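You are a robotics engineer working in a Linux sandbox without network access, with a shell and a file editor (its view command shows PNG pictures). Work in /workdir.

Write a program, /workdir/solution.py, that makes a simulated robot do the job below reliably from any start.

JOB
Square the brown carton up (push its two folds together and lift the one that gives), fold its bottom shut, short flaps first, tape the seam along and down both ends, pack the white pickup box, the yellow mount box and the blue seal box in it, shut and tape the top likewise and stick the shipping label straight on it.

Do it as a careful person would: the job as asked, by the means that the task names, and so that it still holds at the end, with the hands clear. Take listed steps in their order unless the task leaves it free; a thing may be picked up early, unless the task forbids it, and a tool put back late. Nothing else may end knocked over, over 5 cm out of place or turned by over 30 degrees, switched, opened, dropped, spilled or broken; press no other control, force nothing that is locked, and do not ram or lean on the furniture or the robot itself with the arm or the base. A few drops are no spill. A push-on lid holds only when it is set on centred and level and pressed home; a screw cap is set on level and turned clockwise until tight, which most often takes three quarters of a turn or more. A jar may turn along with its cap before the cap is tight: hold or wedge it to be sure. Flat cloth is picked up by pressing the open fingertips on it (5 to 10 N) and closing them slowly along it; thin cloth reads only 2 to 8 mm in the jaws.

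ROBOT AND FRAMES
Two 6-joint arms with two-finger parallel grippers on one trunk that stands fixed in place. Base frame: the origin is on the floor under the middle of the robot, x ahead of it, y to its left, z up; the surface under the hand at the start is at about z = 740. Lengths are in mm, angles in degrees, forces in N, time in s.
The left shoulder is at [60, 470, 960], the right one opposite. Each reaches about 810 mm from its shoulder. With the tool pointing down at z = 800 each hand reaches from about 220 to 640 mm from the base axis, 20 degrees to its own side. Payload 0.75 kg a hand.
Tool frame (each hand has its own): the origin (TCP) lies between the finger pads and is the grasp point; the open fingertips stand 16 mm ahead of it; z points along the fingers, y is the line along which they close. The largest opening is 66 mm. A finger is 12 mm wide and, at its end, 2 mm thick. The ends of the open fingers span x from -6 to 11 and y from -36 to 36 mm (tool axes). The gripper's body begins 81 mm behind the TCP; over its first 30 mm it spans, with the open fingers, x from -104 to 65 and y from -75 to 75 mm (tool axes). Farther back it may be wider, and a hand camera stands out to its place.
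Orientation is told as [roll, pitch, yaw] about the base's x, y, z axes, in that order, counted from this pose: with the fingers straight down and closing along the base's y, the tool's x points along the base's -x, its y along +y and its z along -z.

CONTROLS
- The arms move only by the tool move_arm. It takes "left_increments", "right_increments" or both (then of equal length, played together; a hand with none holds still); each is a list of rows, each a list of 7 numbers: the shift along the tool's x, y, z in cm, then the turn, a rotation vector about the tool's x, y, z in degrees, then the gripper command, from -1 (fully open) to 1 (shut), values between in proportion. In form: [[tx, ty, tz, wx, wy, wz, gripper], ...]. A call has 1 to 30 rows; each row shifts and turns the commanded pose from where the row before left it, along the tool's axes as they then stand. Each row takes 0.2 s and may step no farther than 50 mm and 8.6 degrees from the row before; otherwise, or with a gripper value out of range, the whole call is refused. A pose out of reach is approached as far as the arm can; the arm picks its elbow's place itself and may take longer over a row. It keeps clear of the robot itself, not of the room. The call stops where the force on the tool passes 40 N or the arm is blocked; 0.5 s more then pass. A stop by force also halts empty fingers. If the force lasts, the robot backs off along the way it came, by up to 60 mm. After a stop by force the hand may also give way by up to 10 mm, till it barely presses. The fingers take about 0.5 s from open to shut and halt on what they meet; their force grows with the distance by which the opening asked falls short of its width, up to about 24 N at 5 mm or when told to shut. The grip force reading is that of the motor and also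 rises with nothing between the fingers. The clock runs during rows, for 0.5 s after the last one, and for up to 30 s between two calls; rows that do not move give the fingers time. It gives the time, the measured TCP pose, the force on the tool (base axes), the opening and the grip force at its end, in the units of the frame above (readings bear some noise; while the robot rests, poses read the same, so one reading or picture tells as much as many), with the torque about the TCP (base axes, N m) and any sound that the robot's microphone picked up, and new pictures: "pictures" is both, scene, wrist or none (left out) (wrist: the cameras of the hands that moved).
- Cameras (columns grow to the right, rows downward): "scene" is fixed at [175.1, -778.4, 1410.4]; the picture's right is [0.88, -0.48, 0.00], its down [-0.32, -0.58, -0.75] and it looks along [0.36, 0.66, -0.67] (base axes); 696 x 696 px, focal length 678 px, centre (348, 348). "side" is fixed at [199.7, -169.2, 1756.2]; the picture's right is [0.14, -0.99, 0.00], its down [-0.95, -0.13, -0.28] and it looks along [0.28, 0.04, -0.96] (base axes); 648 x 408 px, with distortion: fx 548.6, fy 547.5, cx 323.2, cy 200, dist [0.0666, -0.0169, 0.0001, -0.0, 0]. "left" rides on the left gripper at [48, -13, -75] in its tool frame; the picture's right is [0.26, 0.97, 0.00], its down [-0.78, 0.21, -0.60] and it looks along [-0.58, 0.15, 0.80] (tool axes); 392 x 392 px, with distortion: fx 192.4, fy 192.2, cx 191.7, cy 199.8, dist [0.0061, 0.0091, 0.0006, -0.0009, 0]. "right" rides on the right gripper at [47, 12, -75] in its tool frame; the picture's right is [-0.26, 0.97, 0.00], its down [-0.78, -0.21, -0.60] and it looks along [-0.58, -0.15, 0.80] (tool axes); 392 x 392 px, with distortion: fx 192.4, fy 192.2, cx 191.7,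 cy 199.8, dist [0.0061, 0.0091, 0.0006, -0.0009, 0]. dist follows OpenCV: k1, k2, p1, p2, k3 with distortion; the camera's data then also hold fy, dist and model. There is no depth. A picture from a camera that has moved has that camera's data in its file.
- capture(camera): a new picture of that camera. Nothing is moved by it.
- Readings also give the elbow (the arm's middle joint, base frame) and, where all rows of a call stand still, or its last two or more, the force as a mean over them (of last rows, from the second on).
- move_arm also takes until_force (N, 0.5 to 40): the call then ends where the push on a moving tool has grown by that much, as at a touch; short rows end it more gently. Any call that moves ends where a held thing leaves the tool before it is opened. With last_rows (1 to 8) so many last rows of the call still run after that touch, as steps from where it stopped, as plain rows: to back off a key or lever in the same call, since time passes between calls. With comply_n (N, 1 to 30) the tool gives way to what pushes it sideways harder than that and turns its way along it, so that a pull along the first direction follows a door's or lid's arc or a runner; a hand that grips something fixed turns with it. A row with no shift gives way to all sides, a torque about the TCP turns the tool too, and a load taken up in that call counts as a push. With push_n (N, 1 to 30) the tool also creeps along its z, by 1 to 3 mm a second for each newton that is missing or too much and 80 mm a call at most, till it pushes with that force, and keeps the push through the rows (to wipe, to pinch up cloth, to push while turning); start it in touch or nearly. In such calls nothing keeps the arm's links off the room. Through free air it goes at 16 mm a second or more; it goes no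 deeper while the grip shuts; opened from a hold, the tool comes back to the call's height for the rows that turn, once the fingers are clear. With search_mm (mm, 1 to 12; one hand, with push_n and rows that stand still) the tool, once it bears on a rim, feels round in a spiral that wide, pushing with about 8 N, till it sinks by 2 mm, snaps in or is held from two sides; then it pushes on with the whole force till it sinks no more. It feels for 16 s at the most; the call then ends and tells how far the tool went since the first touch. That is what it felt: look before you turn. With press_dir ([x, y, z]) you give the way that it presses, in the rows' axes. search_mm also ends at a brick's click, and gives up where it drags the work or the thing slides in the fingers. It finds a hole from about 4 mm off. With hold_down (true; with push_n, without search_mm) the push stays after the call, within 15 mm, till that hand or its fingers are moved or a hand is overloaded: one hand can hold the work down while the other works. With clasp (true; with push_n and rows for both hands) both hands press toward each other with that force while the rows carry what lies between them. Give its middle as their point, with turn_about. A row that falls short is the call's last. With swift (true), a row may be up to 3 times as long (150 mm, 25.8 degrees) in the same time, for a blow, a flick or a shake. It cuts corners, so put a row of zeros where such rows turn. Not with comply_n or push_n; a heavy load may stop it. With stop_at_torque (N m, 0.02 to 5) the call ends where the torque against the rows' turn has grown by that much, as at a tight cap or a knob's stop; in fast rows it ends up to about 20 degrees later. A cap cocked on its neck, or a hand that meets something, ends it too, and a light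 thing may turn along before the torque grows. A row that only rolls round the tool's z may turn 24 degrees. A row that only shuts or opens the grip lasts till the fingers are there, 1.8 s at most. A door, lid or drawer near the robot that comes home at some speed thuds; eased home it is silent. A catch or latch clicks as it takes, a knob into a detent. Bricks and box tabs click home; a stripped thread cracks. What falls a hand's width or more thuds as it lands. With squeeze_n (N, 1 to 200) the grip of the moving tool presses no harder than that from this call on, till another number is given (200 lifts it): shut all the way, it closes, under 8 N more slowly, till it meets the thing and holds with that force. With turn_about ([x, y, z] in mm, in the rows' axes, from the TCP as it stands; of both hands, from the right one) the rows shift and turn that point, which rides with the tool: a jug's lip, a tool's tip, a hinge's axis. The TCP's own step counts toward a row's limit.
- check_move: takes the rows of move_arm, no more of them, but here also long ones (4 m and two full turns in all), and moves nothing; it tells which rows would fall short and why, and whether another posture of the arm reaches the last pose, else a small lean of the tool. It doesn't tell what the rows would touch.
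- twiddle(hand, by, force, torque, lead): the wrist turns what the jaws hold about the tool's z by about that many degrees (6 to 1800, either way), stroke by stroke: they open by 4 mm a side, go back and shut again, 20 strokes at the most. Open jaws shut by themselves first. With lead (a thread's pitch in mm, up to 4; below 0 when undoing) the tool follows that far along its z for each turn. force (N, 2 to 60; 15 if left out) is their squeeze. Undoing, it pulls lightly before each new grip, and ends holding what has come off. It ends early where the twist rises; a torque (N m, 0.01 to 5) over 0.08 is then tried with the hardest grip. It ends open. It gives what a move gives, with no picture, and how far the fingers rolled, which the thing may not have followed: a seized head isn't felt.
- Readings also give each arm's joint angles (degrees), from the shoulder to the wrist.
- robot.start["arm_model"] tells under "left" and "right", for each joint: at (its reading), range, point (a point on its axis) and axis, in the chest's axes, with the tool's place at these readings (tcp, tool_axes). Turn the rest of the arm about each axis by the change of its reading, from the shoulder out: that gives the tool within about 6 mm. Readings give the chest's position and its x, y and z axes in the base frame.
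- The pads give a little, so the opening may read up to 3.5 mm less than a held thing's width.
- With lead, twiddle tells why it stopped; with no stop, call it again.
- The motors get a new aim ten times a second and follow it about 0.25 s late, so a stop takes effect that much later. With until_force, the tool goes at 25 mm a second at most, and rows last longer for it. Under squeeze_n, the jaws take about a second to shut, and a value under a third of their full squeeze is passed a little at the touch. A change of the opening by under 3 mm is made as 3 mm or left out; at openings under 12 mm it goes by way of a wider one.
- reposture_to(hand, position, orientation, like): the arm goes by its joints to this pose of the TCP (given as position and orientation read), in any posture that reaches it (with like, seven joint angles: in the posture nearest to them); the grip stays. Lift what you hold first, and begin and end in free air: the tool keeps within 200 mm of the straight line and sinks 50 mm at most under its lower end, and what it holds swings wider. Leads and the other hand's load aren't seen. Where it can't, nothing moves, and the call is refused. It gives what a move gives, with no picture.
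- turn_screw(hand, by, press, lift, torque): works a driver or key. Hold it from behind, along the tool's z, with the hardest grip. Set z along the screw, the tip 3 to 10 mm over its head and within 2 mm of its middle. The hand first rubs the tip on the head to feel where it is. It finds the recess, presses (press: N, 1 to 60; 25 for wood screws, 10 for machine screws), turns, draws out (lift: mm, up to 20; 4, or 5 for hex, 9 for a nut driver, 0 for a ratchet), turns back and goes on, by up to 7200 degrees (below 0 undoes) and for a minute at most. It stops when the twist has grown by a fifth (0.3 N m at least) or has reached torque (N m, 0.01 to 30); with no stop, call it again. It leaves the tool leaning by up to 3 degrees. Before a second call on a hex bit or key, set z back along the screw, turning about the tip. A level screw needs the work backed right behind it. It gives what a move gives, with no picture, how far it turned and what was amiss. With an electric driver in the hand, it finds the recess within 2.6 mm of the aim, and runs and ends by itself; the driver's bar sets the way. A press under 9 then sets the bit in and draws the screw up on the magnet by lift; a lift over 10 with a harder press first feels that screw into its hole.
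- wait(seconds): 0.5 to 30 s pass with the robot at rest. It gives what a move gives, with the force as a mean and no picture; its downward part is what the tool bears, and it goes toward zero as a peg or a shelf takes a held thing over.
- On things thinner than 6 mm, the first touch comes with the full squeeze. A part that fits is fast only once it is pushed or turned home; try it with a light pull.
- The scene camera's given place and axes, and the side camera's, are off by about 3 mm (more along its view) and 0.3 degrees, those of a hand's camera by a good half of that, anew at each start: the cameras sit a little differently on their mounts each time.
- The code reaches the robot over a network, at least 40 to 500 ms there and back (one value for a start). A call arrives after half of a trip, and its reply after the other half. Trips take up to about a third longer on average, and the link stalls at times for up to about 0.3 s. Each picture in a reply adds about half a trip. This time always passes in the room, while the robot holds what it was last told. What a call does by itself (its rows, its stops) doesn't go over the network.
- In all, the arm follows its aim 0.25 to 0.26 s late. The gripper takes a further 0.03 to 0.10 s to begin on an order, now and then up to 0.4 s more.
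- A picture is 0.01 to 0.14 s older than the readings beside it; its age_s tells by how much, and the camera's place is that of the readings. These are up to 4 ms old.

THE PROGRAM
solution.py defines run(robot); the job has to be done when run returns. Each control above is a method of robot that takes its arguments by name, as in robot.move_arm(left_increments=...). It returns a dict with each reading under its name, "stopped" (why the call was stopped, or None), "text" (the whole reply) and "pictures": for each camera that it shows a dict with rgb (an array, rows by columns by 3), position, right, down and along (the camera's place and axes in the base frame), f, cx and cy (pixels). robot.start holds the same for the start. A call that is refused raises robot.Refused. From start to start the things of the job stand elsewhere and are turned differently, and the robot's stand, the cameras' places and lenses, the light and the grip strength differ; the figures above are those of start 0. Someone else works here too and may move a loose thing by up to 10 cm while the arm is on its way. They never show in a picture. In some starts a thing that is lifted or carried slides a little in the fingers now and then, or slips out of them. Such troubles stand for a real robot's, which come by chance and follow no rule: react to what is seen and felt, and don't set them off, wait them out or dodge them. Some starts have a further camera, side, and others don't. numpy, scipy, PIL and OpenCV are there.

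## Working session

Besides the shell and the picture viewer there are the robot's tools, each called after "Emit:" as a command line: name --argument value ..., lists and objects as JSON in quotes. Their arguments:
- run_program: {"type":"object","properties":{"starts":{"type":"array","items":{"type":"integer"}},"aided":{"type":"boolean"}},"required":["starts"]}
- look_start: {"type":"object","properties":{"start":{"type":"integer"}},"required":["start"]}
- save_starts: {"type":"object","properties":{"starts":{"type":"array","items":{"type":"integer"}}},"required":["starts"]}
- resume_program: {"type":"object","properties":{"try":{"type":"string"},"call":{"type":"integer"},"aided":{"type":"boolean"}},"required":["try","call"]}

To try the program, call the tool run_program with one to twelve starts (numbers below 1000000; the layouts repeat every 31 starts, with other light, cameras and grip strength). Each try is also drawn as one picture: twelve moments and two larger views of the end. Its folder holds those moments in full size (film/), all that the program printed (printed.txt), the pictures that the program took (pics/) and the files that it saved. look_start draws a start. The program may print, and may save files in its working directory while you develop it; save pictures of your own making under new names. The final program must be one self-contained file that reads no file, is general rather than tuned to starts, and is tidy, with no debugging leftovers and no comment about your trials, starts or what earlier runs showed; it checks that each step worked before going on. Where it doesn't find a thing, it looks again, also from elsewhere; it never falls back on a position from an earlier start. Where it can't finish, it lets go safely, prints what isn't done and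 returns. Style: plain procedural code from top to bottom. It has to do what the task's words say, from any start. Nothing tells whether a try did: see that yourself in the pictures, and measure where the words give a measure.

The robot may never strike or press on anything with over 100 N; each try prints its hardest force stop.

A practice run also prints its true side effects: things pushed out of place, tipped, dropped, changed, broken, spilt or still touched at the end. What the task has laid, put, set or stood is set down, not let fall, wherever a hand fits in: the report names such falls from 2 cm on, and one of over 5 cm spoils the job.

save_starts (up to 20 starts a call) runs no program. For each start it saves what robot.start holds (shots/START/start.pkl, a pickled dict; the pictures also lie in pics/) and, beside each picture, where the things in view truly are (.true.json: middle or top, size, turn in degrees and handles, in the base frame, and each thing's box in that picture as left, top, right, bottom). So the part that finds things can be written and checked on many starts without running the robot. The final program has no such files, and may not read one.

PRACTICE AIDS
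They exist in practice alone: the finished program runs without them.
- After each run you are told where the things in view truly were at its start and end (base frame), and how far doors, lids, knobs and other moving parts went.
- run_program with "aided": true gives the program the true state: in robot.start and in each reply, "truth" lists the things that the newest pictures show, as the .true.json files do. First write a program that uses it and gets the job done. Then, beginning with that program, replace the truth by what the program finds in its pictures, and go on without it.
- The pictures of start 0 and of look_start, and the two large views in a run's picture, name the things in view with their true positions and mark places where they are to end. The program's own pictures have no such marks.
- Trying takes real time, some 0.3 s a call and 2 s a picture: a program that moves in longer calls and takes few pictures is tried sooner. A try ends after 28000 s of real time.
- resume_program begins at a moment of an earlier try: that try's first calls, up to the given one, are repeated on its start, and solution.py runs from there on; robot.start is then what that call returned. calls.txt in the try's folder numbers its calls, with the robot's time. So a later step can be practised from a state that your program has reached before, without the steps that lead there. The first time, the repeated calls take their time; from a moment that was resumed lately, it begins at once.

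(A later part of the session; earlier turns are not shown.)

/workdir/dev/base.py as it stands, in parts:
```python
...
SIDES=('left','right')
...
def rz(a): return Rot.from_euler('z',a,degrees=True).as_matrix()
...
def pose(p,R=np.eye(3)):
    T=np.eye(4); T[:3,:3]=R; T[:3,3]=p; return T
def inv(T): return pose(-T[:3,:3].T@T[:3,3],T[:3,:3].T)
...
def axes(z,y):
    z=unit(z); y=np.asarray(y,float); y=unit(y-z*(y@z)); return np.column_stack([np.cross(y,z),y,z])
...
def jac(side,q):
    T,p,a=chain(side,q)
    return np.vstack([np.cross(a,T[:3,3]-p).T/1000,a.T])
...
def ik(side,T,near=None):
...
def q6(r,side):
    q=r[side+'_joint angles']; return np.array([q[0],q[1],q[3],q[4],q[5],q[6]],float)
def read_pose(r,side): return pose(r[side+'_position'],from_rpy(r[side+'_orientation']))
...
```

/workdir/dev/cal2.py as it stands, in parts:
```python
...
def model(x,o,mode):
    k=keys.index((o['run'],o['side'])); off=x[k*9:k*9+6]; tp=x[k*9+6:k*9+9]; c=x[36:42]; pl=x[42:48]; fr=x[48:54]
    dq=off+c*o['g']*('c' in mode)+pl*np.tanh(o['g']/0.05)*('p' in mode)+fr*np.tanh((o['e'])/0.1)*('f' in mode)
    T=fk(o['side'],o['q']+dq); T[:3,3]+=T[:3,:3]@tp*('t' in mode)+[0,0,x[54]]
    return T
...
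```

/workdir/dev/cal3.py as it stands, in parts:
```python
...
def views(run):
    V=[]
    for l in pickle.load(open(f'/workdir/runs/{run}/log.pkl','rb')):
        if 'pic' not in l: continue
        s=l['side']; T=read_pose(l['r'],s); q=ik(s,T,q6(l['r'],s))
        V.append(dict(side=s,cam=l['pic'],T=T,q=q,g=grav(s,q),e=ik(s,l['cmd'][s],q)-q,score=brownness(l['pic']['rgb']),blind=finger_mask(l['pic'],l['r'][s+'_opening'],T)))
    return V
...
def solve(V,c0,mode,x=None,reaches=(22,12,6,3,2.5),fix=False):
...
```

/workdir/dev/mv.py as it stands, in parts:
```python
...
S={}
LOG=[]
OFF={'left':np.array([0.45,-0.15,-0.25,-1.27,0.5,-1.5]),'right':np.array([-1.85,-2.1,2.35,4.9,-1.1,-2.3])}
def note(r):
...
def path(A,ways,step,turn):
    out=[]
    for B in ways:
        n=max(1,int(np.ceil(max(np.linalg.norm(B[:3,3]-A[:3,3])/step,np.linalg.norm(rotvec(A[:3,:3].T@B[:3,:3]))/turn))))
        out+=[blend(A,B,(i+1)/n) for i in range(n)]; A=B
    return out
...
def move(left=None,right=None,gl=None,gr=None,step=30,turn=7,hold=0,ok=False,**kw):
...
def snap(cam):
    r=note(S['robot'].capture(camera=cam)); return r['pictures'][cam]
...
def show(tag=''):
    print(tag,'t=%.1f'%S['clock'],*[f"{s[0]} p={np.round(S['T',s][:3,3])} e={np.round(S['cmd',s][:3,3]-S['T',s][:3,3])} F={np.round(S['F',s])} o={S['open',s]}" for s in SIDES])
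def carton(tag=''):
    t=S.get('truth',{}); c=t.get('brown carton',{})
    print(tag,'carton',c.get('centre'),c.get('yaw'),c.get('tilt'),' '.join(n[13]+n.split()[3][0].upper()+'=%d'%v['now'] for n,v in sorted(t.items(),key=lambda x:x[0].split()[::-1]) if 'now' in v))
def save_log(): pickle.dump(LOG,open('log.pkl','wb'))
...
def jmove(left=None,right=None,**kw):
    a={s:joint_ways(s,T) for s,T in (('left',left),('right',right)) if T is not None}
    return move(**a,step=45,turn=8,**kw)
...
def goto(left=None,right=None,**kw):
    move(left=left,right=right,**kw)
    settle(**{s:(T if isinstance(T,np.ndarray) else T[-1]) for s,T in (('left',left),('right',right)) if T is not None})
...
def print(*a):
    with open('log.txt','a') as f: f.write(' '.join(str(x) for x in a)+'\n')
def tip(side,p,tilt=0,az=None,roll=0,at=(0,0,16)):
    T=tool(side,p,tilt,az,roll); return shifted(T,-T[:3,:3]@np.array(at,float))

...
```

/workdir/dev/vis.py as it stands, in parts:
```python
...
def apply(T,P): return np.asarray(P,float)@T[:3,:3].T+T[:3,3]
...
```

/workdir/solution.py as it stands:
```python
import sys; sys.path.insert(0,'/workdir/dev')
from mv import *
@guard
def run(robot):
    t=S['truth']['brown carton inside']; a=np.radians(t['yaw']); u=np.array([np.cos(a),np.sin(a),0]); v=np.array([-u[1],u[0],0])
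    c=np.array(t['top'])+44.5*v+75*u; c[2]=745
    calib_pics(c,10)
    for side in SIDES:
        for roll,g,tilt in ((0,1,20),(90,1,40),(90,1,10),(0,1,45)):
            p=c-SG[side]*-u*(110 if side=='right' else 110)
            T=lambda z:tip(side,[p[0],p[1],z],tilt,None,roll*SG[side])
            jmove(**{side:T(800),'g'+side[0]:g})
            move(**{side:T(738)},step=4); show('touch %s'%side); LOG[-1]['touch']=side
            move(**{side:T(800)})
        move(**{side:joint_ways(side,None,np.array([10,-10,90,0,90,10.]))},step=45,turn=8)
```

```bash
cd /workdir; cat dev/vis.py dev/cal3.py dev/dry.py dev/mont.py dev/l; cat runs/012_start10/log.txt; ls runs/012_start10 runs/012_start10/pics; cat runs/012_start10/printed.txt
```

```text
from base import *
from scipy.optimize import least_squares
from scipy.ndimage import map_coordinates, gaussian_filter
TABLE=740.0
CARD=3.5; LONG=220.; SHORT=150.; HALF={'front':50.5,'back':50.5,'left':47.,'right':47.}; FLAP=75.
CUBE=np.array([[i,j,k] for i in (0,1) for j in (0,1) for k in (0,1)],float)
EDGES=[(a,b) for a in range(8) for b in range(a) if np.abs(CUBE[a]-CUBE[b]).sum()==1]
def apply(T,P): return np.asarray(P,float)@T[:3,:3].T+T[:3,3]
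def block(lo,hi,T=np.eye(4)):
    lo=np.array(lo,float); return apply(T,lo+CUBE*(np.array(hi,float)-lo))
def wall_frames(angle):
    """carton frame: origin on the hinge of the left fold, x along the front wall, y to the top flaps, z into the carton"""
    c,s=np.cos(np.radians(angle)),np.sin(np.radians(angle))
    a=np.array([0,0,0.]); b=np.array([LONG,0,0]); d=SHORT*np.array([c,0,s])
    return {'front':(pose(a),LONG),'right':(pose(b,ry(-angle)),SHORT),'back':(pose(b+d,ry(180)),LONG),'left':(pose(d,ry(180-angle)),SHORT)}
def carton_blocks(angle,flaps=None):
    out={}
    for name,(F,n) in wall_frames(angle).items():
        h=HALF[name]; out[name]=block([0,-h,-CARD],[n,h,0],F)
        for end,s in (('bottom',-1),('top',1)):
            a=(flaps or {}).get((name,end),0)
            out[name,end]=block([3,0,-CARD],[n-3,s*FLAP,0],F@pose([0,s*h,0],rx(s*a)))
    return out
def finger_mask(cam,opening,T):
    m=np.zeros(cam['rgb'].shape[:2],np.uint8); o=opening/2; c=dict(cam); c.pop('dist',None)
    for s in (-1,1):
        P=[[x,s*(o+y),z] for z,xs,ys in ((17,(-7,11),(-1,4)),(-20,(-21,20),(-1,20)),(-50,(-34,31),(-1,28)),(-62,(-30,30),(-1,28))) for x in xs for y in ys]
        P=apply(T,P); P=P[(P-cam['position'])@cam['along']>6]
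        cv2.fillConvexPoly(m,cv2.convexHull(np.clip(project(c,P),-3000,3000).astype(np.int32)),1)
    return cv2.dilate(m,np.ones((9,9),np.uint8))>0
def brownness(rgb):
    f=gaussian_filter(rgb.astype(np.float32),(0.6,0.6,0)); return (f[...,0]-f[...,2])/(f.sum(2)+150)/0.12
def outline(cam,blocks,gap=5.0):
    """points on the edges of the blocks that lie on their common silhouette, with the outward normals in the picture"""
    h,w=cam['rgb'].shape[:2]; m=np.zeros((h*2,w*2),np.uint8); P=[];D=[];K=[]
    for k,B in enumerate(blocks):
        if ((B-cam['position'])@cam['along']).min()<15: continue
        pts=[]
        for a,b in EDGES:
            n=np.linalg.norm(B[a]-B[b]); t=(np.arange(int(n/gap))+0.5)/max(1,int(n/gap)); p=B[a]+t[:,None]*(B[b]-B[a])
            if n>2*gap: P.append(p); D.append(np.tile((B[b]-B[a])/n,(len(p),1))); K+=[k]*len(p)
        c=dict(cam); c.pop('dist',None)
        cv2.fillConvexPoly(m,cv2.convexHull(np.round(np.clip((project(c,B)*2-0.5)*8,-1e5,1e5)).astype(np.int32)),1,shift=3)
    if not P: return np.zeros((0,3)),np.zeros((0,2)),np.zeros(0,int)
    P=np.vstack(P);D=np.vstack(D);K=np.array(K)
    px=project(c,P); d=project(c,P+D)-px; d/=np.linalg.norm(d,axis=1)[:,None]+1e-9; n=np.c_[d[:,1],-d[:,0]]
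    at=lambda q:map_coordinates(m,[q[:,1]*2-0.5,q[:,0]*2-0.5],order=0,mode='constant',cval=1)
    a,b=at(px+0.8*n)|at(px+4*n),at(px-0.8*n)|at(px-4*n); keep=a!=b
    return P[keep],(n*np.where(a>b,-1,1)[:,None])[keep],K[keep]
def find_edges(cam,score,P,n,reach,blind=None,least=0.2):
    px=project(cam,P); s=np.arange(-reach-1.5,reach+1.51,0.5); Q=px[:,None]+s[None,:,None]*n[:,None]
    v=map_coordinates(score,[Q[...,1]-0.5,Q[...,0]-0.5],order=1,mode='nearest'); g=gaussian_filter(-np.gradient(v,axis=1)*2,(0,1))
    peak=np.zeros(g.shape,bool); peak[:,2:-2]=(g[:,2:-2]>=g[:,1:-3])&(g[:,2:-2]>g[:,3:-1])
    k=np.clip((g*peak*(1-0.3*np.abs(s)/reach)).argmax(1),1,len(s)-2); i=np.arange(len(k))
    a,b,c=g[i,k-1],g[i,k],g[i,k+1]; e=px+(s[k]+0.25*(a-c)/np.minimum(a-2*b+c,-1e-6))[:,None]*n; h,w=score.shape
    ok=peak[i,k]&(b>least)&(e>3).all(1)&(e<[w-3,h-3]).all(1)
    if blind is not None: j=np.clip(e,0,[w-1,h-1]).astype(int); ok&=~blind[j[:,1],j[:,0]]
    return e,ok
def carried(cam,D):
    c=dict(cam); c['position']=apply(D,cam['position'])
    for k in ('right','down','along'): c[k]=D[:3,:3]@cam[k]
    return c
from vis import *
np.set_printoptions(precision=2,suppress=True,linewidth=170)
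def grav(side,q):
    T,p,a=chain(side,q)
    ms=[(0.8,(p[1]+p[2])/2,1),(0.35,p[2]*0.6+p[3]*0.4,2),(0.4,p[2]*0.2+p[3]*0.8,3),(0.2,p[3]+T[:3,2]*40,4),(0.7,T[:3,3]+T[:3,:3]@[-15,0,-90],5)]
    return np.array([sum(np.cross((c-p[i])/1000,[0,0,-9.81*m])@a[i] for m,c,k in ms if k>=i) for i in range(6)])
def views(run):
    V=[]
    for l in pickle.load(open(f'/workdir/runs/{run}/log.pkl','rb')):
        if 'pic' not in l: continue
        s=l['side']; T=read_pose(l['r'],s); q=ik(s,T,q6(l['r'],s))
        V.append(dict(side=s,cam=l['pic'],T=T,q=q,g=grav(s,q),e=ik(s,l['cmd'][s],q)-q,score=brownness(l['pic']['rgb']),blind=finger_mask(l['pic'],l['r'][s+'_opening'],T)))
    return V
def true_cam(v,x,mode):
    k=0 if v['side']=='left' else 1
    dq=x[k*6:k*6+6].copy()
    if 'c' in mode: dq+=x[27:33]*(v['g']-[0,7.5,4,0,0.3,0])
    if 'p' in mode: dq+=x[33:39]*np.tanh(v['g']/0.03)*[0,0,0,1,1,1]
    if 'f' in mode: dq+=x[39:45]*np.tanh(v['e']/0.1)
    T=fk(v['side'],v['q']+dq)
    if 'm' in mode: m=x[15+k*6:21+k*6]; T=T@pose([48,0,-75])@pose(m[:3],rotm(m[3:]))@pose([-48,0,75])
    return carried(v['cam'],T@inv(v['T']))
def solve(V,c0,mode,x=None,reaches=(22,12,6,3,2.5),fix=False):
    blocks=list(carton_blocks(2).values())
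    if x is None: x=np.zeros(45)
    C=lambda x:pose([c0[0]+x[12],c0[1]+x[13],TABLE+CARD],rz(c0[2]+x[14]))
    sd=np.r_[[4]*12,[0.3,0.3,0.1] if fix else [20,20,5],[1.5,1.5,1.5,.15,.15,.15]*2,[1]*18]
    for reach in reaches:
        obs=[]
        for v in V:
            cam=carried(true_cam(v,x,mode),inv(C(x))); P,n,_=outline(cam,blocks); e,ok=find_edges(cam,v['score'],P,n,reach,v['blind'])
            obs.append((v,P[ok],n[ok],e[ok]))
        f=lambda x:np.concatenate([((project(true_cam(v,x,mode),apply(C(x),P))-e)*n).sum(1) for v,P,n,e in obs]+[x/sd*2])
        sol=least_squares(f,x,loss='soft_l1',f_scale=0.6,max_nfev=12); x=sol.x
    return x,np.median(np.abs(sol.fun)),np.percentile(np.abs(sol.fun),90),obs,C(x)
if __name__=='__main__':
  for run in ['004_start5','004_start36']:
    V=views(run); x=None
    for mode in ['','m','mcpf']:
        x,r,r9,obs,C=solve(V,(460,35,-90),mode,x,(22,12,6,3,2.5) if x is None else (3,2.5))
        print(run,mode,'res %.2f %.2f'%(r,r9),x[:6],x[6:12],'carton',x[12:15])
        if mode=='mcpf': print('  mount',x[15:27],'\n  c',x[27:33],'p',x[33:39],'f',x[39:45])
# dry run of solution.py against an ideal arm: dry.py START | dry.py RUNPREFIX CALL
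import sys,os,glob,importlib.util
sys.path.insert(0,'/workdir/dev')
from base import *
class Mock:
    class Refused(Exception): pass
    def __init__(s,st):
        s.start=st; s.T={k:read_pose(st,k) for k in SIDES}; s.q={k:q6(st,k) for k in SIDES}; s.o={k:st[k+'_opening'] for k in SIDES}; s.t=0
    def rep(s):
        r={'stopped':None,'clock':s.t,'text':'','pictures':s.start.get('pictures',{}),'truth':s.start.get('truth')}
        for k in SIDES:
            q=s.q[k]; r.update({k+'_position':list(s.T[k][:3,3]),k+'_orientation':list(to_rpy(s.T[k][:3,:3])),k+'_joint angles':[q[0],q[1],0,*q[2:]],k+'_force':[0,0,0],k+'_mean force':[0,0,0],k+'_torque':[0,0,0],k+'_opening':s.o[k],k+'_gripper_force':0})
        return r
    def move_arm(s,**kw):
        for k in SIDES:
            for row in kw.get(k+'_increments') or []:
                assert np.linalg.norm(row[:3])<=5.001 and (np.linalg.norm(row[3:6])<=8.6 or np.hypot(row[3],row[4])<1e-6),row
                s.T[k]=s.T[k]@pose(np.array(row[:3])*10,rotm(row[3:6])); s.q[k]=ik(k,s.T[k],s.q[k]); s.o[k]=33*(1-row[6])
        s.t+=0.8+0.2*max(len(kw.get(k+'_increments') or []) for k in SIDES); return s.rep()
    def capture(s,camera): return {'pictures':{camera:None},'truth':s.start.get('truth')}
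    def wait(s,seconds): return s.rep()
if len(sys.argv)==2:
    st=pickle.load(open(f'/workdir/shots/{sys.argv[1]}/start.pkl','rb')); st['truth']=[t for f in glob.glob(f'/workdir/shots/{sys.argv[1]}/pics/*.true.json') for t in json.load(open(f))['things']]
else:
    L=pickle.load(open(sorted(glob.glob(f'/workdir/runs/{sys.argv[1]}*'))[-1]+'/log.pkl','rb')); c=int(sys.argv[2]); st=L[-1]['r'] if c<0 else [l for l in L if l.get('call')==c][0]['r']
os.makedirs('/tmp/dry',exist_ok=True); os.chdir('/tmp/dry'); open('log.txt','w')
sp=importlib.util.spec_from_file_location('sol','/workdir/solution.py'); m=importlib.util.module_from_spec(sp); sp.loader.exec_module(m)
R=Mock(st); m.run(R); t=open('log.txt').read()
print('DRY',t[t.find('ERROR'):][-500:] if 'ERROR' in t else 'ok %.0f s'%R.t)
import sys,glob,os
from PIL import Image, ImageDraw
# usage: mont.py run cols size pattern... ; writes /tmp/a.png
run=sys.argv[1]; cols=int(sys.argv[2]); W=int(sys.argv[3])
if run=='last': run=sorted(glob.glob('/workdir/runs/*'))[-1]
else: run=sorted(glob.glob(f'/workdir/runs/{run}*'))[-1]
crop=None; fs=[]
for p in sys.argv[4:]:
    if p.startswith('crop='): crop=tuple(map(int,p[5:].split(','))) if p[5:] else None; continue
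    fs+=[(f,crop) for f in sorted(glob.glob(f'{run}/{p}.png' if '/' in p else f'{run}/pics/{p}.png')) if not os.path.basename(f).startswith('000') or p.startswith('000')]
ims=[]
for f,c in fs:
    im=Image.open(f).convert('RGB')
    if c: im=im.crop(c)
    im=im.resize((W,int(W*im.height/im.width)),Image.LANCZOS); ImageDraw.Draw(im).text((3,3),os.path.basename(f)[:-4],fill=(255,255,0)); ims.append(im)
H=max(i.height for i in ims); rows=(len(ims)+cols-1)//cols
M=Image.new('RGB',(W*cols,H*rows))
for k,im in enumerate(ims): M.paste(im,(k%cols*W,k//cols*H))
M.save('/tmp/a.png'); print(run,len(ims),M.size)
#!/bin/bash
d=$(ls -d /workdir/runs/* | tail -1); echo $d; cut -c1-${1:-200} $d/log.txt | tail -${2:-60}
touch left t=98.1 l p=[386. -72. 770.] e=[ -2.   5. -17.] F=[-7. 13. 15.] o=0.0 r p=[ 394. -411. 1117.] e=[-2. -0.  4.] F=[ 2.  1. -2.] o=65.9
touch left t=107.2 l p=[382. -67. 767.] e=[ -0.   4. -16.] F=[-5.  9. 13.] o=0.0 r p=[ 394. -412. 1119.] e=[-2.  0.  3.] F=[ 3.  1. -2.] o=65.9
touch left t=115.4 l p=[387. -73. 767.] e=[ -2.   3. -13.] F=[ 5. -7.  8.] o=0.0 r p=[ 394. -412. 1119.] e=[-2.  0.  2.] F=[ 2.  1. -1.] o=65.9
touch left t=124.5 l p=[385. -68. 771.] e=[ -4.   6. -22.] F=[-6. 10. 15.] o=0.0 r p=[ 394. -412. 1120.] e=[-2.  0.  1.] F=[2. 0. 0.] o=65.9
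touch right t=137.2 l p=[ 393.  411. 1122.] e=[-1.  1. -0.] F=[ 7. -1.  2.] o=0.0 r p=[ 405. -289.  772.] e=[-12.  -5. -19.] F=[-12.  -6.  37.] o=0.0
touch right t=146.4 l p=[ 392.  411. 1122.] e=[ 0.  0. -0.] F=[ 4. -0.  1.] o=0.0 r p=[ 398. -293.  766.] e=[ -9.  -3. -16.] F=[-14.  -7.  32.] o=0.0
touch right t=154.0 l p=[ 392.  411. 1122.] e=[ 0. -0. -1.] F=[ 4. -0.  0.] o=0.0 r p=[ 405. -289.  771.] e=[ -9.  -4. -17.] F=[-11.  -6.  33.] o=0.0
touch right t=163.3 l p=[ 391.  411. 1122.] e=[ 1.  0. -1.] F=[ 2. -0.  1.] o=0.0 r p=[ 405. -289.  772.] e=[-17.  -7. -22.] F=[-5. -4. 30.] o=0.0
runs/012_start10:
calls.txt
film
film.png
log.pkl
log.txt
pics
printed.txt
solution.py

runs/012_start10/pics:
000_left.json
000_left.png
000_right.json
000_right.png
000_scene.json
000_scene.png
000_side.json
000_side.png
004_left.json
004_left.png
005_left.json
005_left.png
007_left.json
007_left.png
008_left.json
008_left.png
010_left.json
010_left.png
011_left.json
011_left.png
012_left.json
012_left.png
014_left.json
014_left.png
015_left.json
015_left.png
016_left.json
016_left.png
021_right.json
021_right.png
022_right.json
022_right.png
023_right.json
023_right.png
025_right.json
025_right.png
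026_right.json
026_right.png
032_right.json
032_right.png
033_right.json
033_right.png
035_right.json
035_right.png
036_right.json
036_right.png
038_right.json
038_right.png
```

View /workdir/start0/pics/000_scene.png

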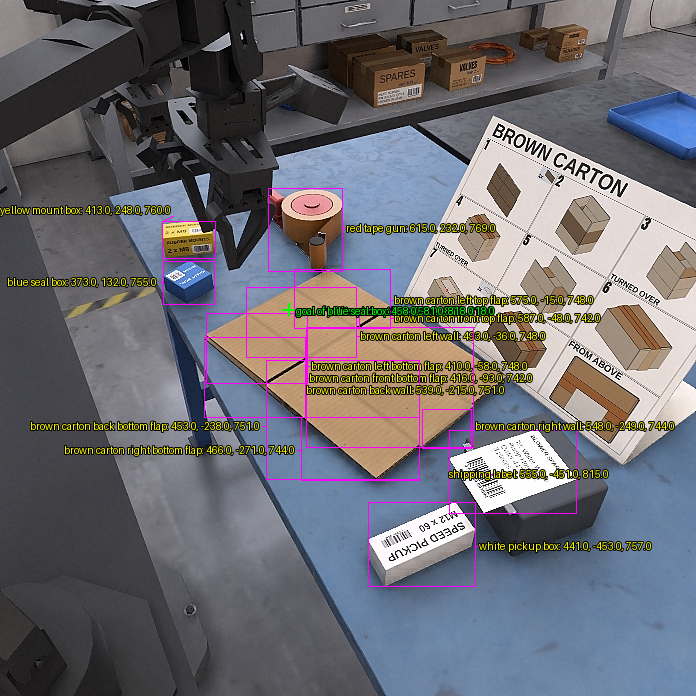

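```bash
cd /workdir/dev; export OMP_NUM_THREADS=1; cat > /tmp/c10.py <<'E'
import sys; sys.path.insert(0,'/workdir/dev')
from cal3 import *
import glob
T={t['name']:t for f in glob.glob('/workdir/shots/10/pics/*.true.json') for t in json.load(open(f))['things']}
for k,v in T.items(): print(k,{a:b for a,b in v.items() if a not in('name','box')})
V=views('012_start10'); x=None
for mode in ['','m','mcpf']:
    x,r,r9,obs,C=solve(V,(382.5,3,-87),mode,x,(22,12,6,3,2.5) if x is None else (3,2.5))
    print(mode,'res %.2f %.2f'%(r,r9),x[:6],x[6:12],'carton',x[12:15])
    if 'm' in mode: print('  mount',x[15:27],'\n  c',x[27:33],'p',x[33:39],'f',x[39:45])
    for l in pickle.load(open('/workdir/runs/012_start10/log.pkl','rb')):
        if 'touch' in l:
            s=l['touch']; q=ik(s,read_pose(l['r'],s),q6(l['r'],s)); k=0 if s=='left' else 6
            Tt=fk(s,q+x[k:k+6]); P=apply(Tt,[[a,b,16] for a in(-6,6) for b in(-2,2)]); print('   ',s,P[P[:,2].argmin()], np.round(l['r'][s+'_force']))
E
time python /tmp/c10.py
```

```text
white pickup box {'centre': [309.0, -508.0, 757.0], 'size': [110.0, 40.0, 34.0], 'yaw': -71.0, 'tilt': 0, 'foot_top_z': [740.0, 774.0]}
brown carton inside {'top': [344.0, -109.0, 818.0], 'size': [208.0, 138.0], 'yaw': -87.0}
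yellow mount box {'centre': [366.0, 218.0, 760.0], 'size': [85.0, 46.0, 40.0], 'yaw': 34.0, 'tilt': 0, 'foot_top_z': [740.0, 780.0]}
blue seal box {'centre': [341.0, 96.0, 755.0], 'size': [56.0, 56.0, 30.0], 'yaw': -35.0, 'tilt': 0, 'foot_top_z': [740.0, 770.0]}
shipping label {'centre': [568.0, -398.0, 815.0], 'size': [76.0, 114.0, 0.0], 'yaw': -95.0, 'tilt': 0, 'foot_top_z': [814.0, 816.0]}
brown carton left bottom flap {'centre': [302.0, -76.0, 748.0], 'handles': [[273.0, -101.0, 749.0]], 'moves': 'turns', 'axis': [0.05, -1.0, 0.03], 'pivot': [340.0, -74.0, 748.0], 'now': 0.0, 'shut_open': [90.0, 0.0]}
brown carton left wall {'centre': [387.0, -72.0, 748.0], 'moves': 'turns', 'axis': [-1.0, -0.05, 0.0], 'pivot': [390.0, -147.0, 749.0], 'now': 2.0, 'shut_open': [90.0, 0.0]}
brown carton front bottom flap {'centre': [300.0, -111.0, 742.0], 'handles': [[268.0, -77.0, 742.0]], 'moves': 'turns', 'axis': [-0.05, 1.0, 0.0], 'pivot': [338.0, -109.0, 742.0], 'now': 0.0, 'shut_open': [90.0, 0.0]}
brown carton left top flap {'centre': [471.0, -67.0, 748.0], 'handles': [[501.0, -66.0, 748.0]], 'moves': 'turns', 'axis': [-0.05, 1.0, -0.03], 'pivot': [433.0, -69.0, 748.0], 'now': 0.0, 'shut_open': [90.0, 0.0]}
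brown carton front top flap {'centre': [477.0, -102.0, 742.0], 'handles': [[507.0, -101.0, 742.0]], 'moves': 'turns', 'axis': [0.05, -1.0, 0.0], 'pivot': [439.0, -104.0, 742.0], 'now': 0.0, 'shut_open': [90.0, 0.0]}
brown carton back wall {'centre': [396.0, -256.0, 751.0], 'moves': 'turns', 'axis': [-1.0, -0.05, 0.0], 'pivot': [401.0, -366.0, 749.0], 'now': 178.0, 'shut_open': [90.0, 0.0]}
brown carton back bottom flap {'centre': [307.0, -261.0, 751.0], 'handles': [[279.0, -298.0, 751.0]], 'moves': 'turns', 'axis': [0.05, -1.0, 0.0], 'pivot': [345.0, -259.0, 751.0], 'now': 0.0, 'shut_open': [90.0, 0.0]}
brown carton back top flap {'centre': [484.0, -252.0, 751.0], 'handles': [[514.0, -251.0, 751.0]], 'moves': 'turns', 'axis': [-0.05, 1.0, 0.0], 'pivot': [446.0, -254.0, 751.0], 'now': 0.0, 'shut_open': [90.0, 0.0]}
label feeder {'centre': [594.0, -400.0, 777.0], 'size': [120.0, 118.0, 75.0], 'yaw': -95.0, 'tilt': 0, 'foot_top_z': [740.0, 815.0]}
red tape gun {'centre': [549.0, 230.0, 769.0], 'size': [307.0, 125.0, 58.0], 'yaw': -78.0, 'tilt': 0, 'foot_top_z': [740.0, 798.0], 'handles': [[512.0, 317.0, 769.0]]}
 res 0.50 1.51 [-1.19 -0.22  0.64  2.62  1.57 -0.66] [-0.29 -0.24  0.55  2.15 -1.74  1.1 ] carton [-2.86  0.81  0.19]
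    left [389.12 -60.14 747.39] [-7. 13. 15.]
    left [399.93 -56.4  745.62] [-5.  9. 13.]
    left [391.97 -61.47 746.07] [ 5. -7.  8.]
    left [400.12 -57.15 748.3 ] [-6. 10. 15.]
    right [ 408.76 -273.93  750.41] [-12.  -6.  37.]
    right [ 409.85 -275.16  748.4 ] [-14.  -7.  32.]
    right [ 408.75 -272.09  749.44] [-11.  -6.  33.]
    right [ 412.37 -267.37  751.7 ] [-5. -4. 30.]
m res 0.35 0.88 [-1.35 -0.32  0.84  2.48  1.54 -0.46] [-0.24 -0.42  0.74  2.34 -1.99  0.89] carton [-1.95  3.38  0.42]
  mount [-0.91  1.16 -1.55  0.26  0.27 -0.   -0.02  0.9   1.4   0.24  0.48 -0.  ] 
  c [0. 0. 0. 0. 0. 0.] p [0. 0. 0. 0. 0. 0.] f [0. 0. 0. 0. 0. 0.]
    left [390.53 -58.47 747.31] [-7. 13. 15.]
    left [401.02 -54.73 745.53] [-5.  9. 13.]
    left [393.57 -59.89 746.03] [ 5. -7.  8.]
    left [401.14 -55.52 748.21] [-6. 10. 15.]
    right [ 408.62 -273.53  751.35] [-12.  -6.  37.]
    right [ 409.8  -275.17  749.7 ] [-14.  -7.  32.]
    right [ 408.56 -271.48  750.25] [-11.  -6.  33.]
    right [ 412.35 -267.52  753.09] [-5. -4. 30.]
mcpf res 0.31 0.79 [-1.31 -1.04  1.53  2.55  1.39 -0.36] [-0.08 -0.29  0.91  2.36 -2.03  0.94] carton [-4.07  4.06  0.51]
  mount [-0.68  0.83  1.09  0.21  0.21 -0.   -0.3   0.47  1.3   0.2   0.44 -0.  ] 
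  c [-0.    0.09  0.02  0.27 -0.1  -0.06] p [ 0.   -0.    0.   -0.01  0.05  0.  ] f [ 0.01 -0.05 -0.01 -0.06 -0.08  0.02]
    left [389.61 -58.19 751.29] [-7. 13. 15.]
    left [399.96 -53.88 749.44] [-5.  9. 13.]
    left [392.98 -60.23 750.12] [ 5. -7.  8.]
    left [400.11 -54.57 752.14] [-6. 10. 15.]
    right [ 408.48 -276.92  749.77] [-12.  -6.  37.]
    right [ 407.75 -275.1   748.2 ] [-14.  -7.  32.]
    right [ 406.49 -271.34  748.67] [-11.  -6.  33.]
    right [ 410.32 -267.44  751.6 ] [-5. -4. 30.]
real	0m7.868s
user	0m7.573s
sys	0m0.165s
```

```bash
cd /workdir
python - <<'E'
import re
s=open('/workdir/dev/mv.py').read()
s=s.replace("OFF={'left':np.array([0.45,-0.15,-0.25,-1.27,0.5,-1.5]),'right':np.array([-1.85,-2.1,2.35,4.9,-1.1,-2.3])}",
"""OFFS={5:([0.1,0.03,0.2,-0.35,0.07,-2.0],[-1.37,0.07,0.1,4.68,-0.15,-1.75]),10:([-1.33,-0.75,1.25,2.5,1.45,-0.4],[-0.24,-0.42,0.74,2.34,-1.99,0.89])}
try: START=int(os.getcwd().split('start')[-1].split('_')[0])
except ValueError: START=10
OFF={s:np.array(o) for s,o in zip(SIDES,OFFS.get(START%31,OFFS[10]))}""")
s=s.replace("""' '.join(n[13]+n.split()[3][0].upper()+'=%d'%v['now'] for n,v in sorted(t.items(),key=lambda x:x[0].split()[::-1]) if 'now' in v))""","""' '.join(n[13]+n.split()[3][0].upper()+'=%d'%v['now'] for n,v in sorted(t.items(),key=lambda x:x[0].split()[::-1]) if 'now' in v and (v['now'] or 'wall' in n)),'back',t.get('brown carton back wall',{}).get('centre'))""")
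open('/workdir/dev/mv.py','w').write(s)
E
cat > solution.py <<'E'
import sys; sys.path.insert(0,'/workdir/dev')
from mv import *
@guard
def run(robot):
    yaw=-86.6; C=pose([380.2,6.3,740],rz(yaw)); W=lambda u,v,z:(C@[u,v,z,1])[:3]
    # right: open jaws, lower finger as scoop
    R=lambda u,z,t=55:tip('right',W(u,0,z),t,yaw+180,90,at=(0,-35,16))
    L=lambda u,z,t=5:tip('left',W(u,0,z),t,yaw,-90,at=(0,33,16))
    T=R(400,60); print(T[:3,:3].round(2)); print(L(0,0)[:3,:3].round(2))
    jmove(right=R(400,80),left=L(-20,100),gl=-1,gr=-1)
    goto(right=R(392,12),left=L(-10,15)); show()
    move(right=R(392,-8),left=L(-10,-8),step=5); show('down')
    move(right=R(358,-6),left=L(-1,-8),step=4,pictures='both'); show('in'); carton()
    for z in (10,25,45):
        move(right=R(358,z),step=4,pictures='both'); show('up'); carton()
    move(right=R(340,45),step=4,pictures='both'); show('push'); carton()
    move(right=R(320,45),step=4,pictures='both'); show('push'); carton()
E
python dev/dry.py 10; cat /tmp/dry/log.txt | head -8
```

```text
DRY ok 19 s
[[-1.   -0.03 -0.05]
 [-0.06  0.57  0.82]
 [-0.    0.82 -0.57]]
[[-1.   -0.06  0.01]
 [-0.06  0.99 -0.09]
 [-0.   -0.09 -1.  ]]
 t=5.4 l p=[381. -15. 774.] e=[ 0. -0.  0.] F=[0 0 0] o=66.0 r p=[ 403. -378.  790.] e=[-0.  0.  0.] F=[0 0 0] o=66.0
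down t=7.2 l p=[381. -15. 751.] e=[-0.  0.  0.] F=[0 0 0] o=66.0 r p=[ 403. -378.  770.] e=[0. 0. 0.] F=[0 0 0] o=66.0
```

```bash
cd /workdir; sed -i "s/L=lambda u,z,t=5:tip('left',W(u,0,z),t,yaw,-90,at=(0,33,16))/L=lambda u,z,t=25:tip('left',W(u-11,0,z),t,yaw,0,at=(6,0,16))/; s/gl=-1,gr=-1/gl=1,gr=-1/" solution.py; python dev/dry.py 10; cat /tmp/dry/log.txt | head -6
```

```text
DRY ok 20 s
[[-1.   -0.03 -0.05]
 [-0.06  0.57  0.82]
 [-0.    0.82 -0.57]]
[[-0.05  1.    0.03]
 [ 0.9   0.06 -0.42]
 [-0.42  0.   -0.91]]
```

Emit:
run_program --starts '[10]' --aided true

```text
start 10: the program ran to its end; ended at 20 s after 11 calls; force stops 0; side effects: pack carton right is still touched; pack carton left is still touched; picture: runs/013_start10/film.png
truly, at the start (base frame, mm): white pickup box middle [309.0, -508.0, 757.0], turned -71.0 degrees; brown carton inside top [344.0, -109.0, 818.0], turned -87.0 degrees; yellow mount box middle [366.0, 218.0, 760.0], turned 34.0 degrees; blue seal box middle [341.0, 96.0, 755.0], turned -35.0 degrees; shipping label middle [568.0, -398.0, 815.0], turned -95.0 degrees; brown carton left bottom flap middle [302.0, -76.0, 748.0], turned to 0.0 degrees (shut 90.0, open 0.0); brown carton left wall middle [387.0, -72.0, 748.0], turned to 2.0 degrees (shut 90.0, open 0.0); brown carton front bottom flap middle [300.0, -111.0, 742.0], turned to 0.0 degrees (shut 90.0, open 0.0); brown carton left top flap middle [471.0, -67.0, 748.0], turned to 0.0 degrees (shut 90.0, open 0.0); brown carton front top flap middle [477.0, -102.0, 742.0], turned to 0.0 degrees (shut 90.0, open 0.0); brown carton back wall middle [396.0, -256.0, 751.0], turned to 178.0 degrees (shut 90.0, open 0.0); brown carton back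 bottom flap middle [307.0, -261.0, 751.0], turned to 0.0 degrees (shut 90.0, open 0.0); brown carton back top flap middle [484.0, -252.0, 751.0], turned to 0.0 degrees (shut 90.0, open 0.0); label feeder middle [594.0, -400.0, 777.0], turned -95.0 degrees; red tape gun middle [549.0, 230.0, 769.0], turned -78.0 degrees
truly, at the end (base frame, mm): brown carton middle [386.0, -104.0, 760.0], turned -88.0 degrees; white pickup box middle [309.0, -508.0, 757.0], turned -71.0 degrees; brown carton inside top [341.0, -93.0, 835.0], turned -88.0 degrees; yellow mount box middle [366.0, 218.0, 760.0], turned 34.0 degrees; blue seal box middle [341.0, 96.0, 755.0], turned -35.0 degrees; shipping label middle [568.0, -398.0, 815.0], turned -95.0 degrees; brown carton right wall middle [392.0, -287.0, 793.0], turned to 2.0 degrees (shut 90.0, open 0.0); brown carton back wall middle [391.0, -251.0, 794.0], turned to 178.0 degrees (shut 90.0, open 0.0); brown carton left wall middle [385.0, -69.0, 760.0], turned to 2.0 degrees (shut 90.0, open 0.0); brown carton right top flap middle [477.0, -283.0, 793.0], turned to -0.0 degrees (shut 90.0, open 0.0); brown carton back top flap middle [480.0, -247.0, 794.0], turned to 0.0 degrees (shut 90.0, open 0.0); brown carton left top flap middle [469.0, -66.0, 760.0], turned to 0.0 degrees (shut 90.0, open 0.0); brown carton back bottom flap middle [302.0, -254.0, 793.0], turned to 0.0 degrees (shut 90.0, open 0.0); brown carton left bottom flap middle [300.0, -72.0, 760.0], turned to 0.0 degrees (shut 90.0, open 0.0); brown carton front top flap middle [475.0, -101.0, 760.0], turned to 0.0 degrees (shut 90.0, open 0.0); brown carton front bottom flap middle [297.0, -108.0, 760.0], turned to 0.0 degrees (shut 90.0, open 0.0)
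truly, parts that move: brown carton left bottom flap turns from 90 (shut) to 0 (open) degrees: 0 at the start, 0 to 0 on the way, 0 at the end; brown carton left wall turns from 90 (shut) to 0 (open) degrees: 2 at the start, 2 to 2 on the way, 2 at the end; brown carton front bottom flap turns from 90 (shut) to 0 (open) degrees: 0 at the start, 0 to 0 on the way, 0 at the end; brown carton left top flap turns from 90 (shut) to 0 (open) degrees: 0 at the start, 0 to 0 on the way, 0 at the end; brown carton front top flap turns from 90 (shut) to 0 (open) degrees: 0 at the start, 0 to 0 on the way, 0 at the end; brown carton back wall turns from 90 (shut) to 0 (open) degrees: 178 at the start, 178 to 178 on the way, 178 at the end; brown carton back bottom flap turns from 90 (shut) to 0 (open) degrees: 0 at the start, 0 to 0 on the way, 0 at the end; brown carton back top flap turns from 90 (shut) to 0 (open) degrees: 0 at the start, 0 to 0 on the way, 0 at the end
```

```bash
cd /workdir; dev/l; python dev/mont.py last 3 420 '*_right' 
```

```text
/workdir/runs/013_start10
[[-1.   -0.03 -0.05]
 [-0.06  0.57  0.82]
 [-0.    0.82 -0.57]]
[[-0.05  1.    0.03]
 [ 0.9   0.06 -0.42]
 [-0.42  0.   -0.91]]
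 t=8.1 l p=[379.  29. 771.] e=[-0. -2. -4.] F=[-6.  7.  3.] o=0.0 r p=[ 403. -379.  789.] e=[-2. -3. -3.] F=[-0. -0.  2.] o=65.9
down t=9.5 l p=[379.  28. 758.] e=[ 0.  1. -9.] F=[-6.  9. 12.] o=0.0 r p=[ 402. -379.  777.] e=[ 1.  1. -8.] F=[-12.  -3.  18.] o=64.3
in t=11.8 l p=[382.  24. 758.] e=[-3. -4. -9.] F=[-13.  18.  18.] o=0.0 r p=[ 413. -368.  778.] e=[-11.  23.  -6.] F=[ -3. -13.  11.] o=65.4
 carton [388.0, -107.0, 742.0] -87.0 0 bW=178 lW=2 rW=2 back [396.0, -256.0, 751.0]
up t=13.3 l p=[383.  19. 758.] e=[-4.  1. -9.] F=[-5.  8. 10.] o=0.0 r p=[ 404. -344.  783.] e=[-3.  0.  5.] F=[ 8. -1. -9.] o=65.9
 carton [389.0, -102.0, 745.0] -88.0 1 bW=178 lW=2 rW=2 back [394.0, -252.0, 756.0]
up t=14.7 l p=[383.  18. 758.] e=[-3.  1. -9.] F=[-4.  7.  9.] o=0.0 r p=[ 403. -345.  798.] e=[-2.  0.  5.] F=[ 7. -1. -9.] o=65.9
 carton [389.0, -104.0, 748.0] -88.0 3 bW=178 lW=2 rW=2 back [393.0, -253.0, 766.0]
up t=16.4 l p=[381.  17. 758.] e=[-2.  3. -9.] F=[-4.  6.  8.] o=0.0 r p=[ 403. -344.  818.] e=[-2.  0.  4.] F=[ 9. -1. -8.] o=65.9
 carton [389.0, -105.0, 754.0] -88.0 7 bW=178 lW=2 rW=2 back [393.0, -252.0, 781.0]
push t=18.0 l p=[381.  17. 758.] e=[-2.  3. -9.] F=[-4.  6.  9.] o=0.0 r p=[ 402. -327.  820.] e=[-2.  1.  3.] F=[ 9. -2. -7.] o=65.9
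 carton [386.0, -105.0, 757.0] -88.0 8 bW=178 lW=2 rW=2 back [391.0, -252.0, 787.0]
push t=19.8 l p=[382.  17. 758.] e=[-2.  3. -9.] F=[-4.  5.  7.] o=0.0 r p=[ 401. -308.  819.] e=[-2.  1.  4.] F=[ 9. -2. -6.] o=65.9
 carton [386.0, -104.0, 760.0] -88.0 9 bW=178 lW=2 rW=2 back [391.0, -251.0, 794.0]
/workdir/runs/013_start10 6 (1260, 840)
```

```bash
cd /workdir
cat dev/fr.py; cat > /tmp/k.py <<'E'
import sys; sys.path.insert(0,'/workdir/dev')
from base import *
import glob
np.set_printoptions(precision=2,suppress=True,linewidth=170)
for run in ['008_start5','009_start5','010_start5','011_start5','012_start10','013_start10']:
  try: L=pickle.load(open(f'/workdir/runs/{run}/log.pkl','rb'))
  except Exception as e: print(run,e); continue
  for s in SIDES:
    E=[];Tq=[]
    for l in L:
        r=l['r']
        if s+'_position' not in r or r['stopped']: continue
        q=ik(s,read_pose(r,s),q6(r,s)); qc=ik(s,l['cmd'][s],q)
        if q is None or qc is None: continue
        E.append(np.radians(qc-q)); Tq.append(-jac(s,q).T@np.r_[r[s+'_force'],r[s+'_torque']])
    E=np.array(E);Tq=np.array(Tq)
    out=[]
    for j in range(6):
        A=np.c_[E[:,j],np.ones(len(E))]; x=np.linalg.lstsq(A,Tq[:,j],rcond=None)[0]; out.append('%6.1f %5.2f(%.2f)'%(x[0],x[1],np.std(A@x-Tq[:,j])))
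    print(run[:3],s[0],len(E),*out,'maxe',np.degrees(np.abs(E).max(0)))
E
python /tmp/k.py
```

```text
from base import *
np.set_printoptions(precision=2,suppress=True,linewidth=160)
for run in ['004_start5','004_start36']:
    L=pickle.load(open(f'../runs/{run}/log.pkl','rb'))
    for side in SIDES:
        E=[];TAU=[]
        for l in L:
            if l.get('side')!=side: continue
            r=l['r']; T=read_pose(r,side); q=ik(side,T,q6(r,side)); qc=ik(side,l['cmd'][side],q)
            tau=jac(side,q).T@np.r_[r[side+'_mean force'] if side+'_mean force' in r else r[side+'_force'],r[side+'_torque']]
            E.append(qc-q); TAU.append(tau)
        E=np.array(E);TAU=np.array(TAU)
        print(run,side,'|err|',np.median(np.abs(E),0),'mean',E.mean(0),'|tau|',np.median(np.abs(TAU),0))
        print('   k',np.array([-(E[:,i]@TAU[:,i])/(E[:,i]@E[:,i]) for i in range(6)]),'corr',np.array([np.corrcoef(E[:,i],TAU[:,i])[0,1] for i in range(6)]))
        if run=='004_start5' and side=='left': print(np.hstack([E,TAU]))
from PIL import Image
L=pickle.load(open('../runs/004_start5/log.pkl','rb'))
P=[l['pic']['rgb'] for l in L if 'pic' in l]
Image.fromarray(np.vstack([np.hstack(P[i:i+4]) for i in (0,4,16)])).save('/tmp/a.png')
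008 l 14   83.7 -0.38(0.48)   65.0  2.06(0.79)  253.8 -1.34(0.38)   31.2  0.16(0.30)  -42.6 -1.43(0.97)   -7.2 -0.08(0.07) maxe [4.21 0.98 0.81 0.62 0.81 0.52]
008 r 14   67.4 -0.00(0.29)  172.8  0.65(0.78)  277.4 -0.94(1.02)   67.9  0.67(0.17)  165.5 -0.10(0.94)    8.5 -0.09(0.07) maxe [6.48 1.51 0.67 1.6  0.8  4.02]
009 l 8   70.5 -0.26(0.61)    8.5  0.36(1.52)  368.3 -3.92(1.01)   56.5  0.15(0.14)  336.0  1.48(1.68)   11.4 -0.01(0.07) maxe [2.62 0.49 0.92 1.08 1.17 0.59]
009 r 8   73.1  0.18(0.14)  200.0 -0.55(0.66)  378.0 -1.10(0.82)   57.4  0.27(0.21)  137.3  0.02(0.94)   -6.0 -0.00(0.03) maxe [3.68 0.47 0.65 0.9  0.54 0.72]
010 l 2  107.2  0.20(0.00)  -26.4  2.36(0.00)    4.0  1.79(0.00)   -1.4 -0.30(0.00)    9.1  0.34(0.00)  -65.4 -0.08(0.00) maxe [0.18 0.55 0.58 0.29 0.62 0.16]
010 r 2 -1832.2  3.58(0.00)  -13.6  1.41(0.00)   57.8  0.74(0.00)  -24.1 -0.27(0.00)    9.7  0.01(0.00)  -48.8  0.00(0.00) maxe [0.11 0.44 0.22 0.58 0.46 0.06]
011 l 11   51.3 -0.09(0.43)  -92.5  2.53(0.45)  328.8 -1.75(0.68)   35.3  0.17(0.27)   47.6 -0.66(0.94)   -0.8  0.02(0.07) maxe [1.5  0.65 0.74 0.7  0.58 0.75]
011 r 11   62.3  0.09(0.22)   49.9  0.54(0.83)  414.7 -1.05(0.75)  -10.7  0.10(0.21)  180.3  0.89(1.68)   -1.8  0.03(0.04) maxe [1.43 1.29 0.62 0.6  0.55 1.22]
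012 l 53    6.8 -0.10(0.46)  120.8 -0.13(1.44)   44.8  0.47(1.92)    3.1  0.04(0.11)   30.2  0.27(1.53)   -1.3  0.01(0.04) maxe [1.26 2.06 1.18 5.93 1.01 5.73]
012 r 53   36.5 -0.22(0.32)  196.3  0.68(1.14)  195.3 -0.09(0.99)    3.3 -0.03(0.19)    8.1  0.35(1.00)    4.0 -0.02(0.05) maxe [0.45 2.64 1.02 1.66 0.94 1.71]
013 l 11  -15.9  0.09(0.38)  116.3  0.89(1.32)  191.3 -0.72(0.77)   -7.9  0.08(0.08)   47.1 -0.62(1.11)    0.7  0.02(0.06) maxe [0.69 1.26 0.69 0.66 1.17 0.49]
013 r 11   49.3  0.83(0.65)  102.0  0.99(0.73)  195.6 -0.86(0.66)   18.2 -0.10(0.56)  164.8  1.91(1.55)    5.5  0.01(0.05) maxe [3.9  1.34 0.99 0.46 1.2  1.31]
```

```bash
cd /workdir
cat >> dev/mv.py <<'E'
def place(p,z,y,at=(3.5,0,16)):
    R=axes(z,y); return pose(np.array(p,float)-R@np.array(at,float),R)
def tipat(side,at=(3.5,0,16)): return (S['T',side]@[*at,1])[:3]
E
cat > solution.py <<'E'
import sys; sys.path.insert(0,'/workdir/dev')
from mv import *
@guard
def run(robot):
    yaw=-86.6; C=pose([380.2,6.3,740],rz(yaw)); W=lambda u,v,z:(C@[u,v,z,1])[:3]; D=lambda *a:C[:3,:3]@a
    R=lambda u,z,t=55:tip('right',W(u,0,z),t,yaw+180,90,at=(3.5,-35,16))
    at=(3.5,-33,16)
    L=lambda v,z:place(W(125,v,z),D(0.2,0.4,-1),D(0,1,0.4),at)
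    jmove(right=R(400,80),left=L(-150,100),gl=-1,gr=-1)
    goto(right=R(392,12),left=L(-131,25),pictures='wrist'); show()
    goto(left=L(-126,12),step=4); show(); snap('left'); print(inv(C)@[*tipat('left',at),1])
    move(left=L(-121,-6),right=R(392,-3),step=3,pictures='wrist'); show('down'); print(inv(C)@[*tipat('left',at),1])
    move(right=R(358,-1),step=4,pictures='both'); show('in'); carton()
    for z in (10,25,45,70):
        move(right=R(358,z),step=4,pictures='scene'); show('up'); carton(); snap('left')
E
python dev/dry.py 10
```

```text
DRY ok 19 s
```

Emit:
run_program --starts '[10]' --aided true

```text
start 10: the program ran to its end; ended at 20 s after 18 calls; force stops 0; side effects: pack carton right is still touched; pack carton left bottom is still touched; pack carton front bottom is still touched; picture: runs/014_start10/film.png
truly, at the start (base frame, mm): white pickup box middle [309.0, -508.0, 757.0], turned -71.0 degrees; brown carton inside top [344.0, -109.0, 818.0], turned -87.0 degrees; yellow mount box middle [366.0, 218.0, 760.0], turned 34.0 degrees; blue seal box middle [341.0, 96.0, 755.0], turned -35.0 degrees; shipping label middle [568.0, -398.0, 815.0], turned -95.0 degrees; brown carton left bottom flap middle [302.0, -76.0, 748.0], turned to 0.0 degrees (shut 90.0, open 0.0); brown carton left wall middle [387.0, -72.0, 748.0], turned to 2.0 degrees (shut 90.0, open 0.0); brown carton front bottom flap middle [300.0, -111.0, 742.0], turned to 0.0 degrees (shut 90.0, open 0.0); brown carton left top flap middle [471.0, -67.0, 748.0], turned to 0.0 degrees (shut 90.0, open 0.0); brown carton front top flap middle [477.0, -102.0, 742.0], turned to 0.0 degrees (shut 90.0, open 0.0); brown carton back wall middle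 [396.0, -256.0, 751.0], turned to 178.0 degrees (shut 90.0, open 0.0); brown carton back bottom flap middle [307.0, -261.0, 751.0], turned to 0.0 degrees (shut 90.0, open 0.0); brown carton back top flap middle [484.0, -252.0, 751.0], turned to 0.0 degrees (shut 90.0, open 0.0); label feeder middle [594.0, -400.0, 777.0], turned -95.0 degrees; red tape gun middle [549.0, 230.0, 769.0], turned -78.0 degrees
truly, at the end (base frame, mm): brown carton middle [389.0, -112.0, 781.0], turned -87.0 degrees; white pickup box middle [309.0, -508.0, 757.0], turned -71.0 degrees; brown carton inside top [327.0, -109.0, 844.0], turned -87.0 degrees; yellow mount box middle [366.0, 218.0, 760.0], turned 34.0 degrees; blue seal box middle [341.0, 96.0, 755.0], turned -35.0 degrees; shipping label middle [568.0, -398.0, 815.0], turned -95.0 degrees; brown carton front bottom flap middle [303.0, -119.0, 760.0], turned to 1.1 degrees (shut 90.0, open 0.0); brown carton left bottom flap middle [302.0, -83.0, 766.0], turned to -0.7 degrees (shut 90.0, open 0.0); brown carton right wall middle [399.0, -295.0, 803.0], turned to 3.5 degrees (shut 90.0, open 0.0); brown carton back wall middle [395.0, -259.0, 808.0], turned to 176.5 degrees (shut 90.0, open 0.0); brown carton right top flap middle [481.0, -288.0, 823.0], turned to -0.0 degrees (shut 90.0, open 0.0); brown carton left wall middle [385.0, -76.0, 786.0], turned to 3.5 degrees (shut 90.0, open 0.0); brown carton right bottom flap middle [317.0, -302.0, 783.0], turned to -0.0 degrees (shut 90.0, open 0.0); brown carton back top flap middle [481.0, -252.0, 829.0], turned to 0.0 degrees (shut 90.0, open 0.0); brown carton back bottom flap middle [309.0, -267.0, 787.0], turned to 0.0 degrees (shut 90.0, open 0.0); brown carton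 front top flap middle [475.0, -104.0, 802.0], turned to 0.0 degrees (shut 90.0, open 0.0)
truly, parts that move: brown carton left bottom flap turns from 90 (shut) to 0 (open) degrees: 0 at the start, -0.7 to 0.2 on the way, -0.7 at the end; brown carton left wall turns from 90 (shut) to 0 (open) degrees: 2 at the start, 2 to 9.7 on the way, 3.5 at the end; brown carton front bottom flap turns from 90 (shut) to 0 (open) degrees: 0 at the start, 0 to 1.1 on the way, 1.1 at the end; brown carton left top flap turns from 90 (shut) to 0 (open) degrees: 0 at the start, 0 to 0 on the way, 0 at the end; brown carton front top flap turns from 90 (shut) to 0 (open) degrees: 0 at the start, 0 to 0 on the way, 0 at the end; brown carton back wall turns from 90 (shut) to 0 (open) degrees: 178 at the start, 170.3 to 178 on the way, 176.5 at the end; brown carton back bottom flap turns from 90 (shut) to 0 (open) degrees: 0 at the start, 0 to 0 on the way, 0 at the end; brown carton back top flap turns from 90 (shut) to 0 (open) degrees: 0 at the start, 0 to 0 on the way, 0 at the end
```

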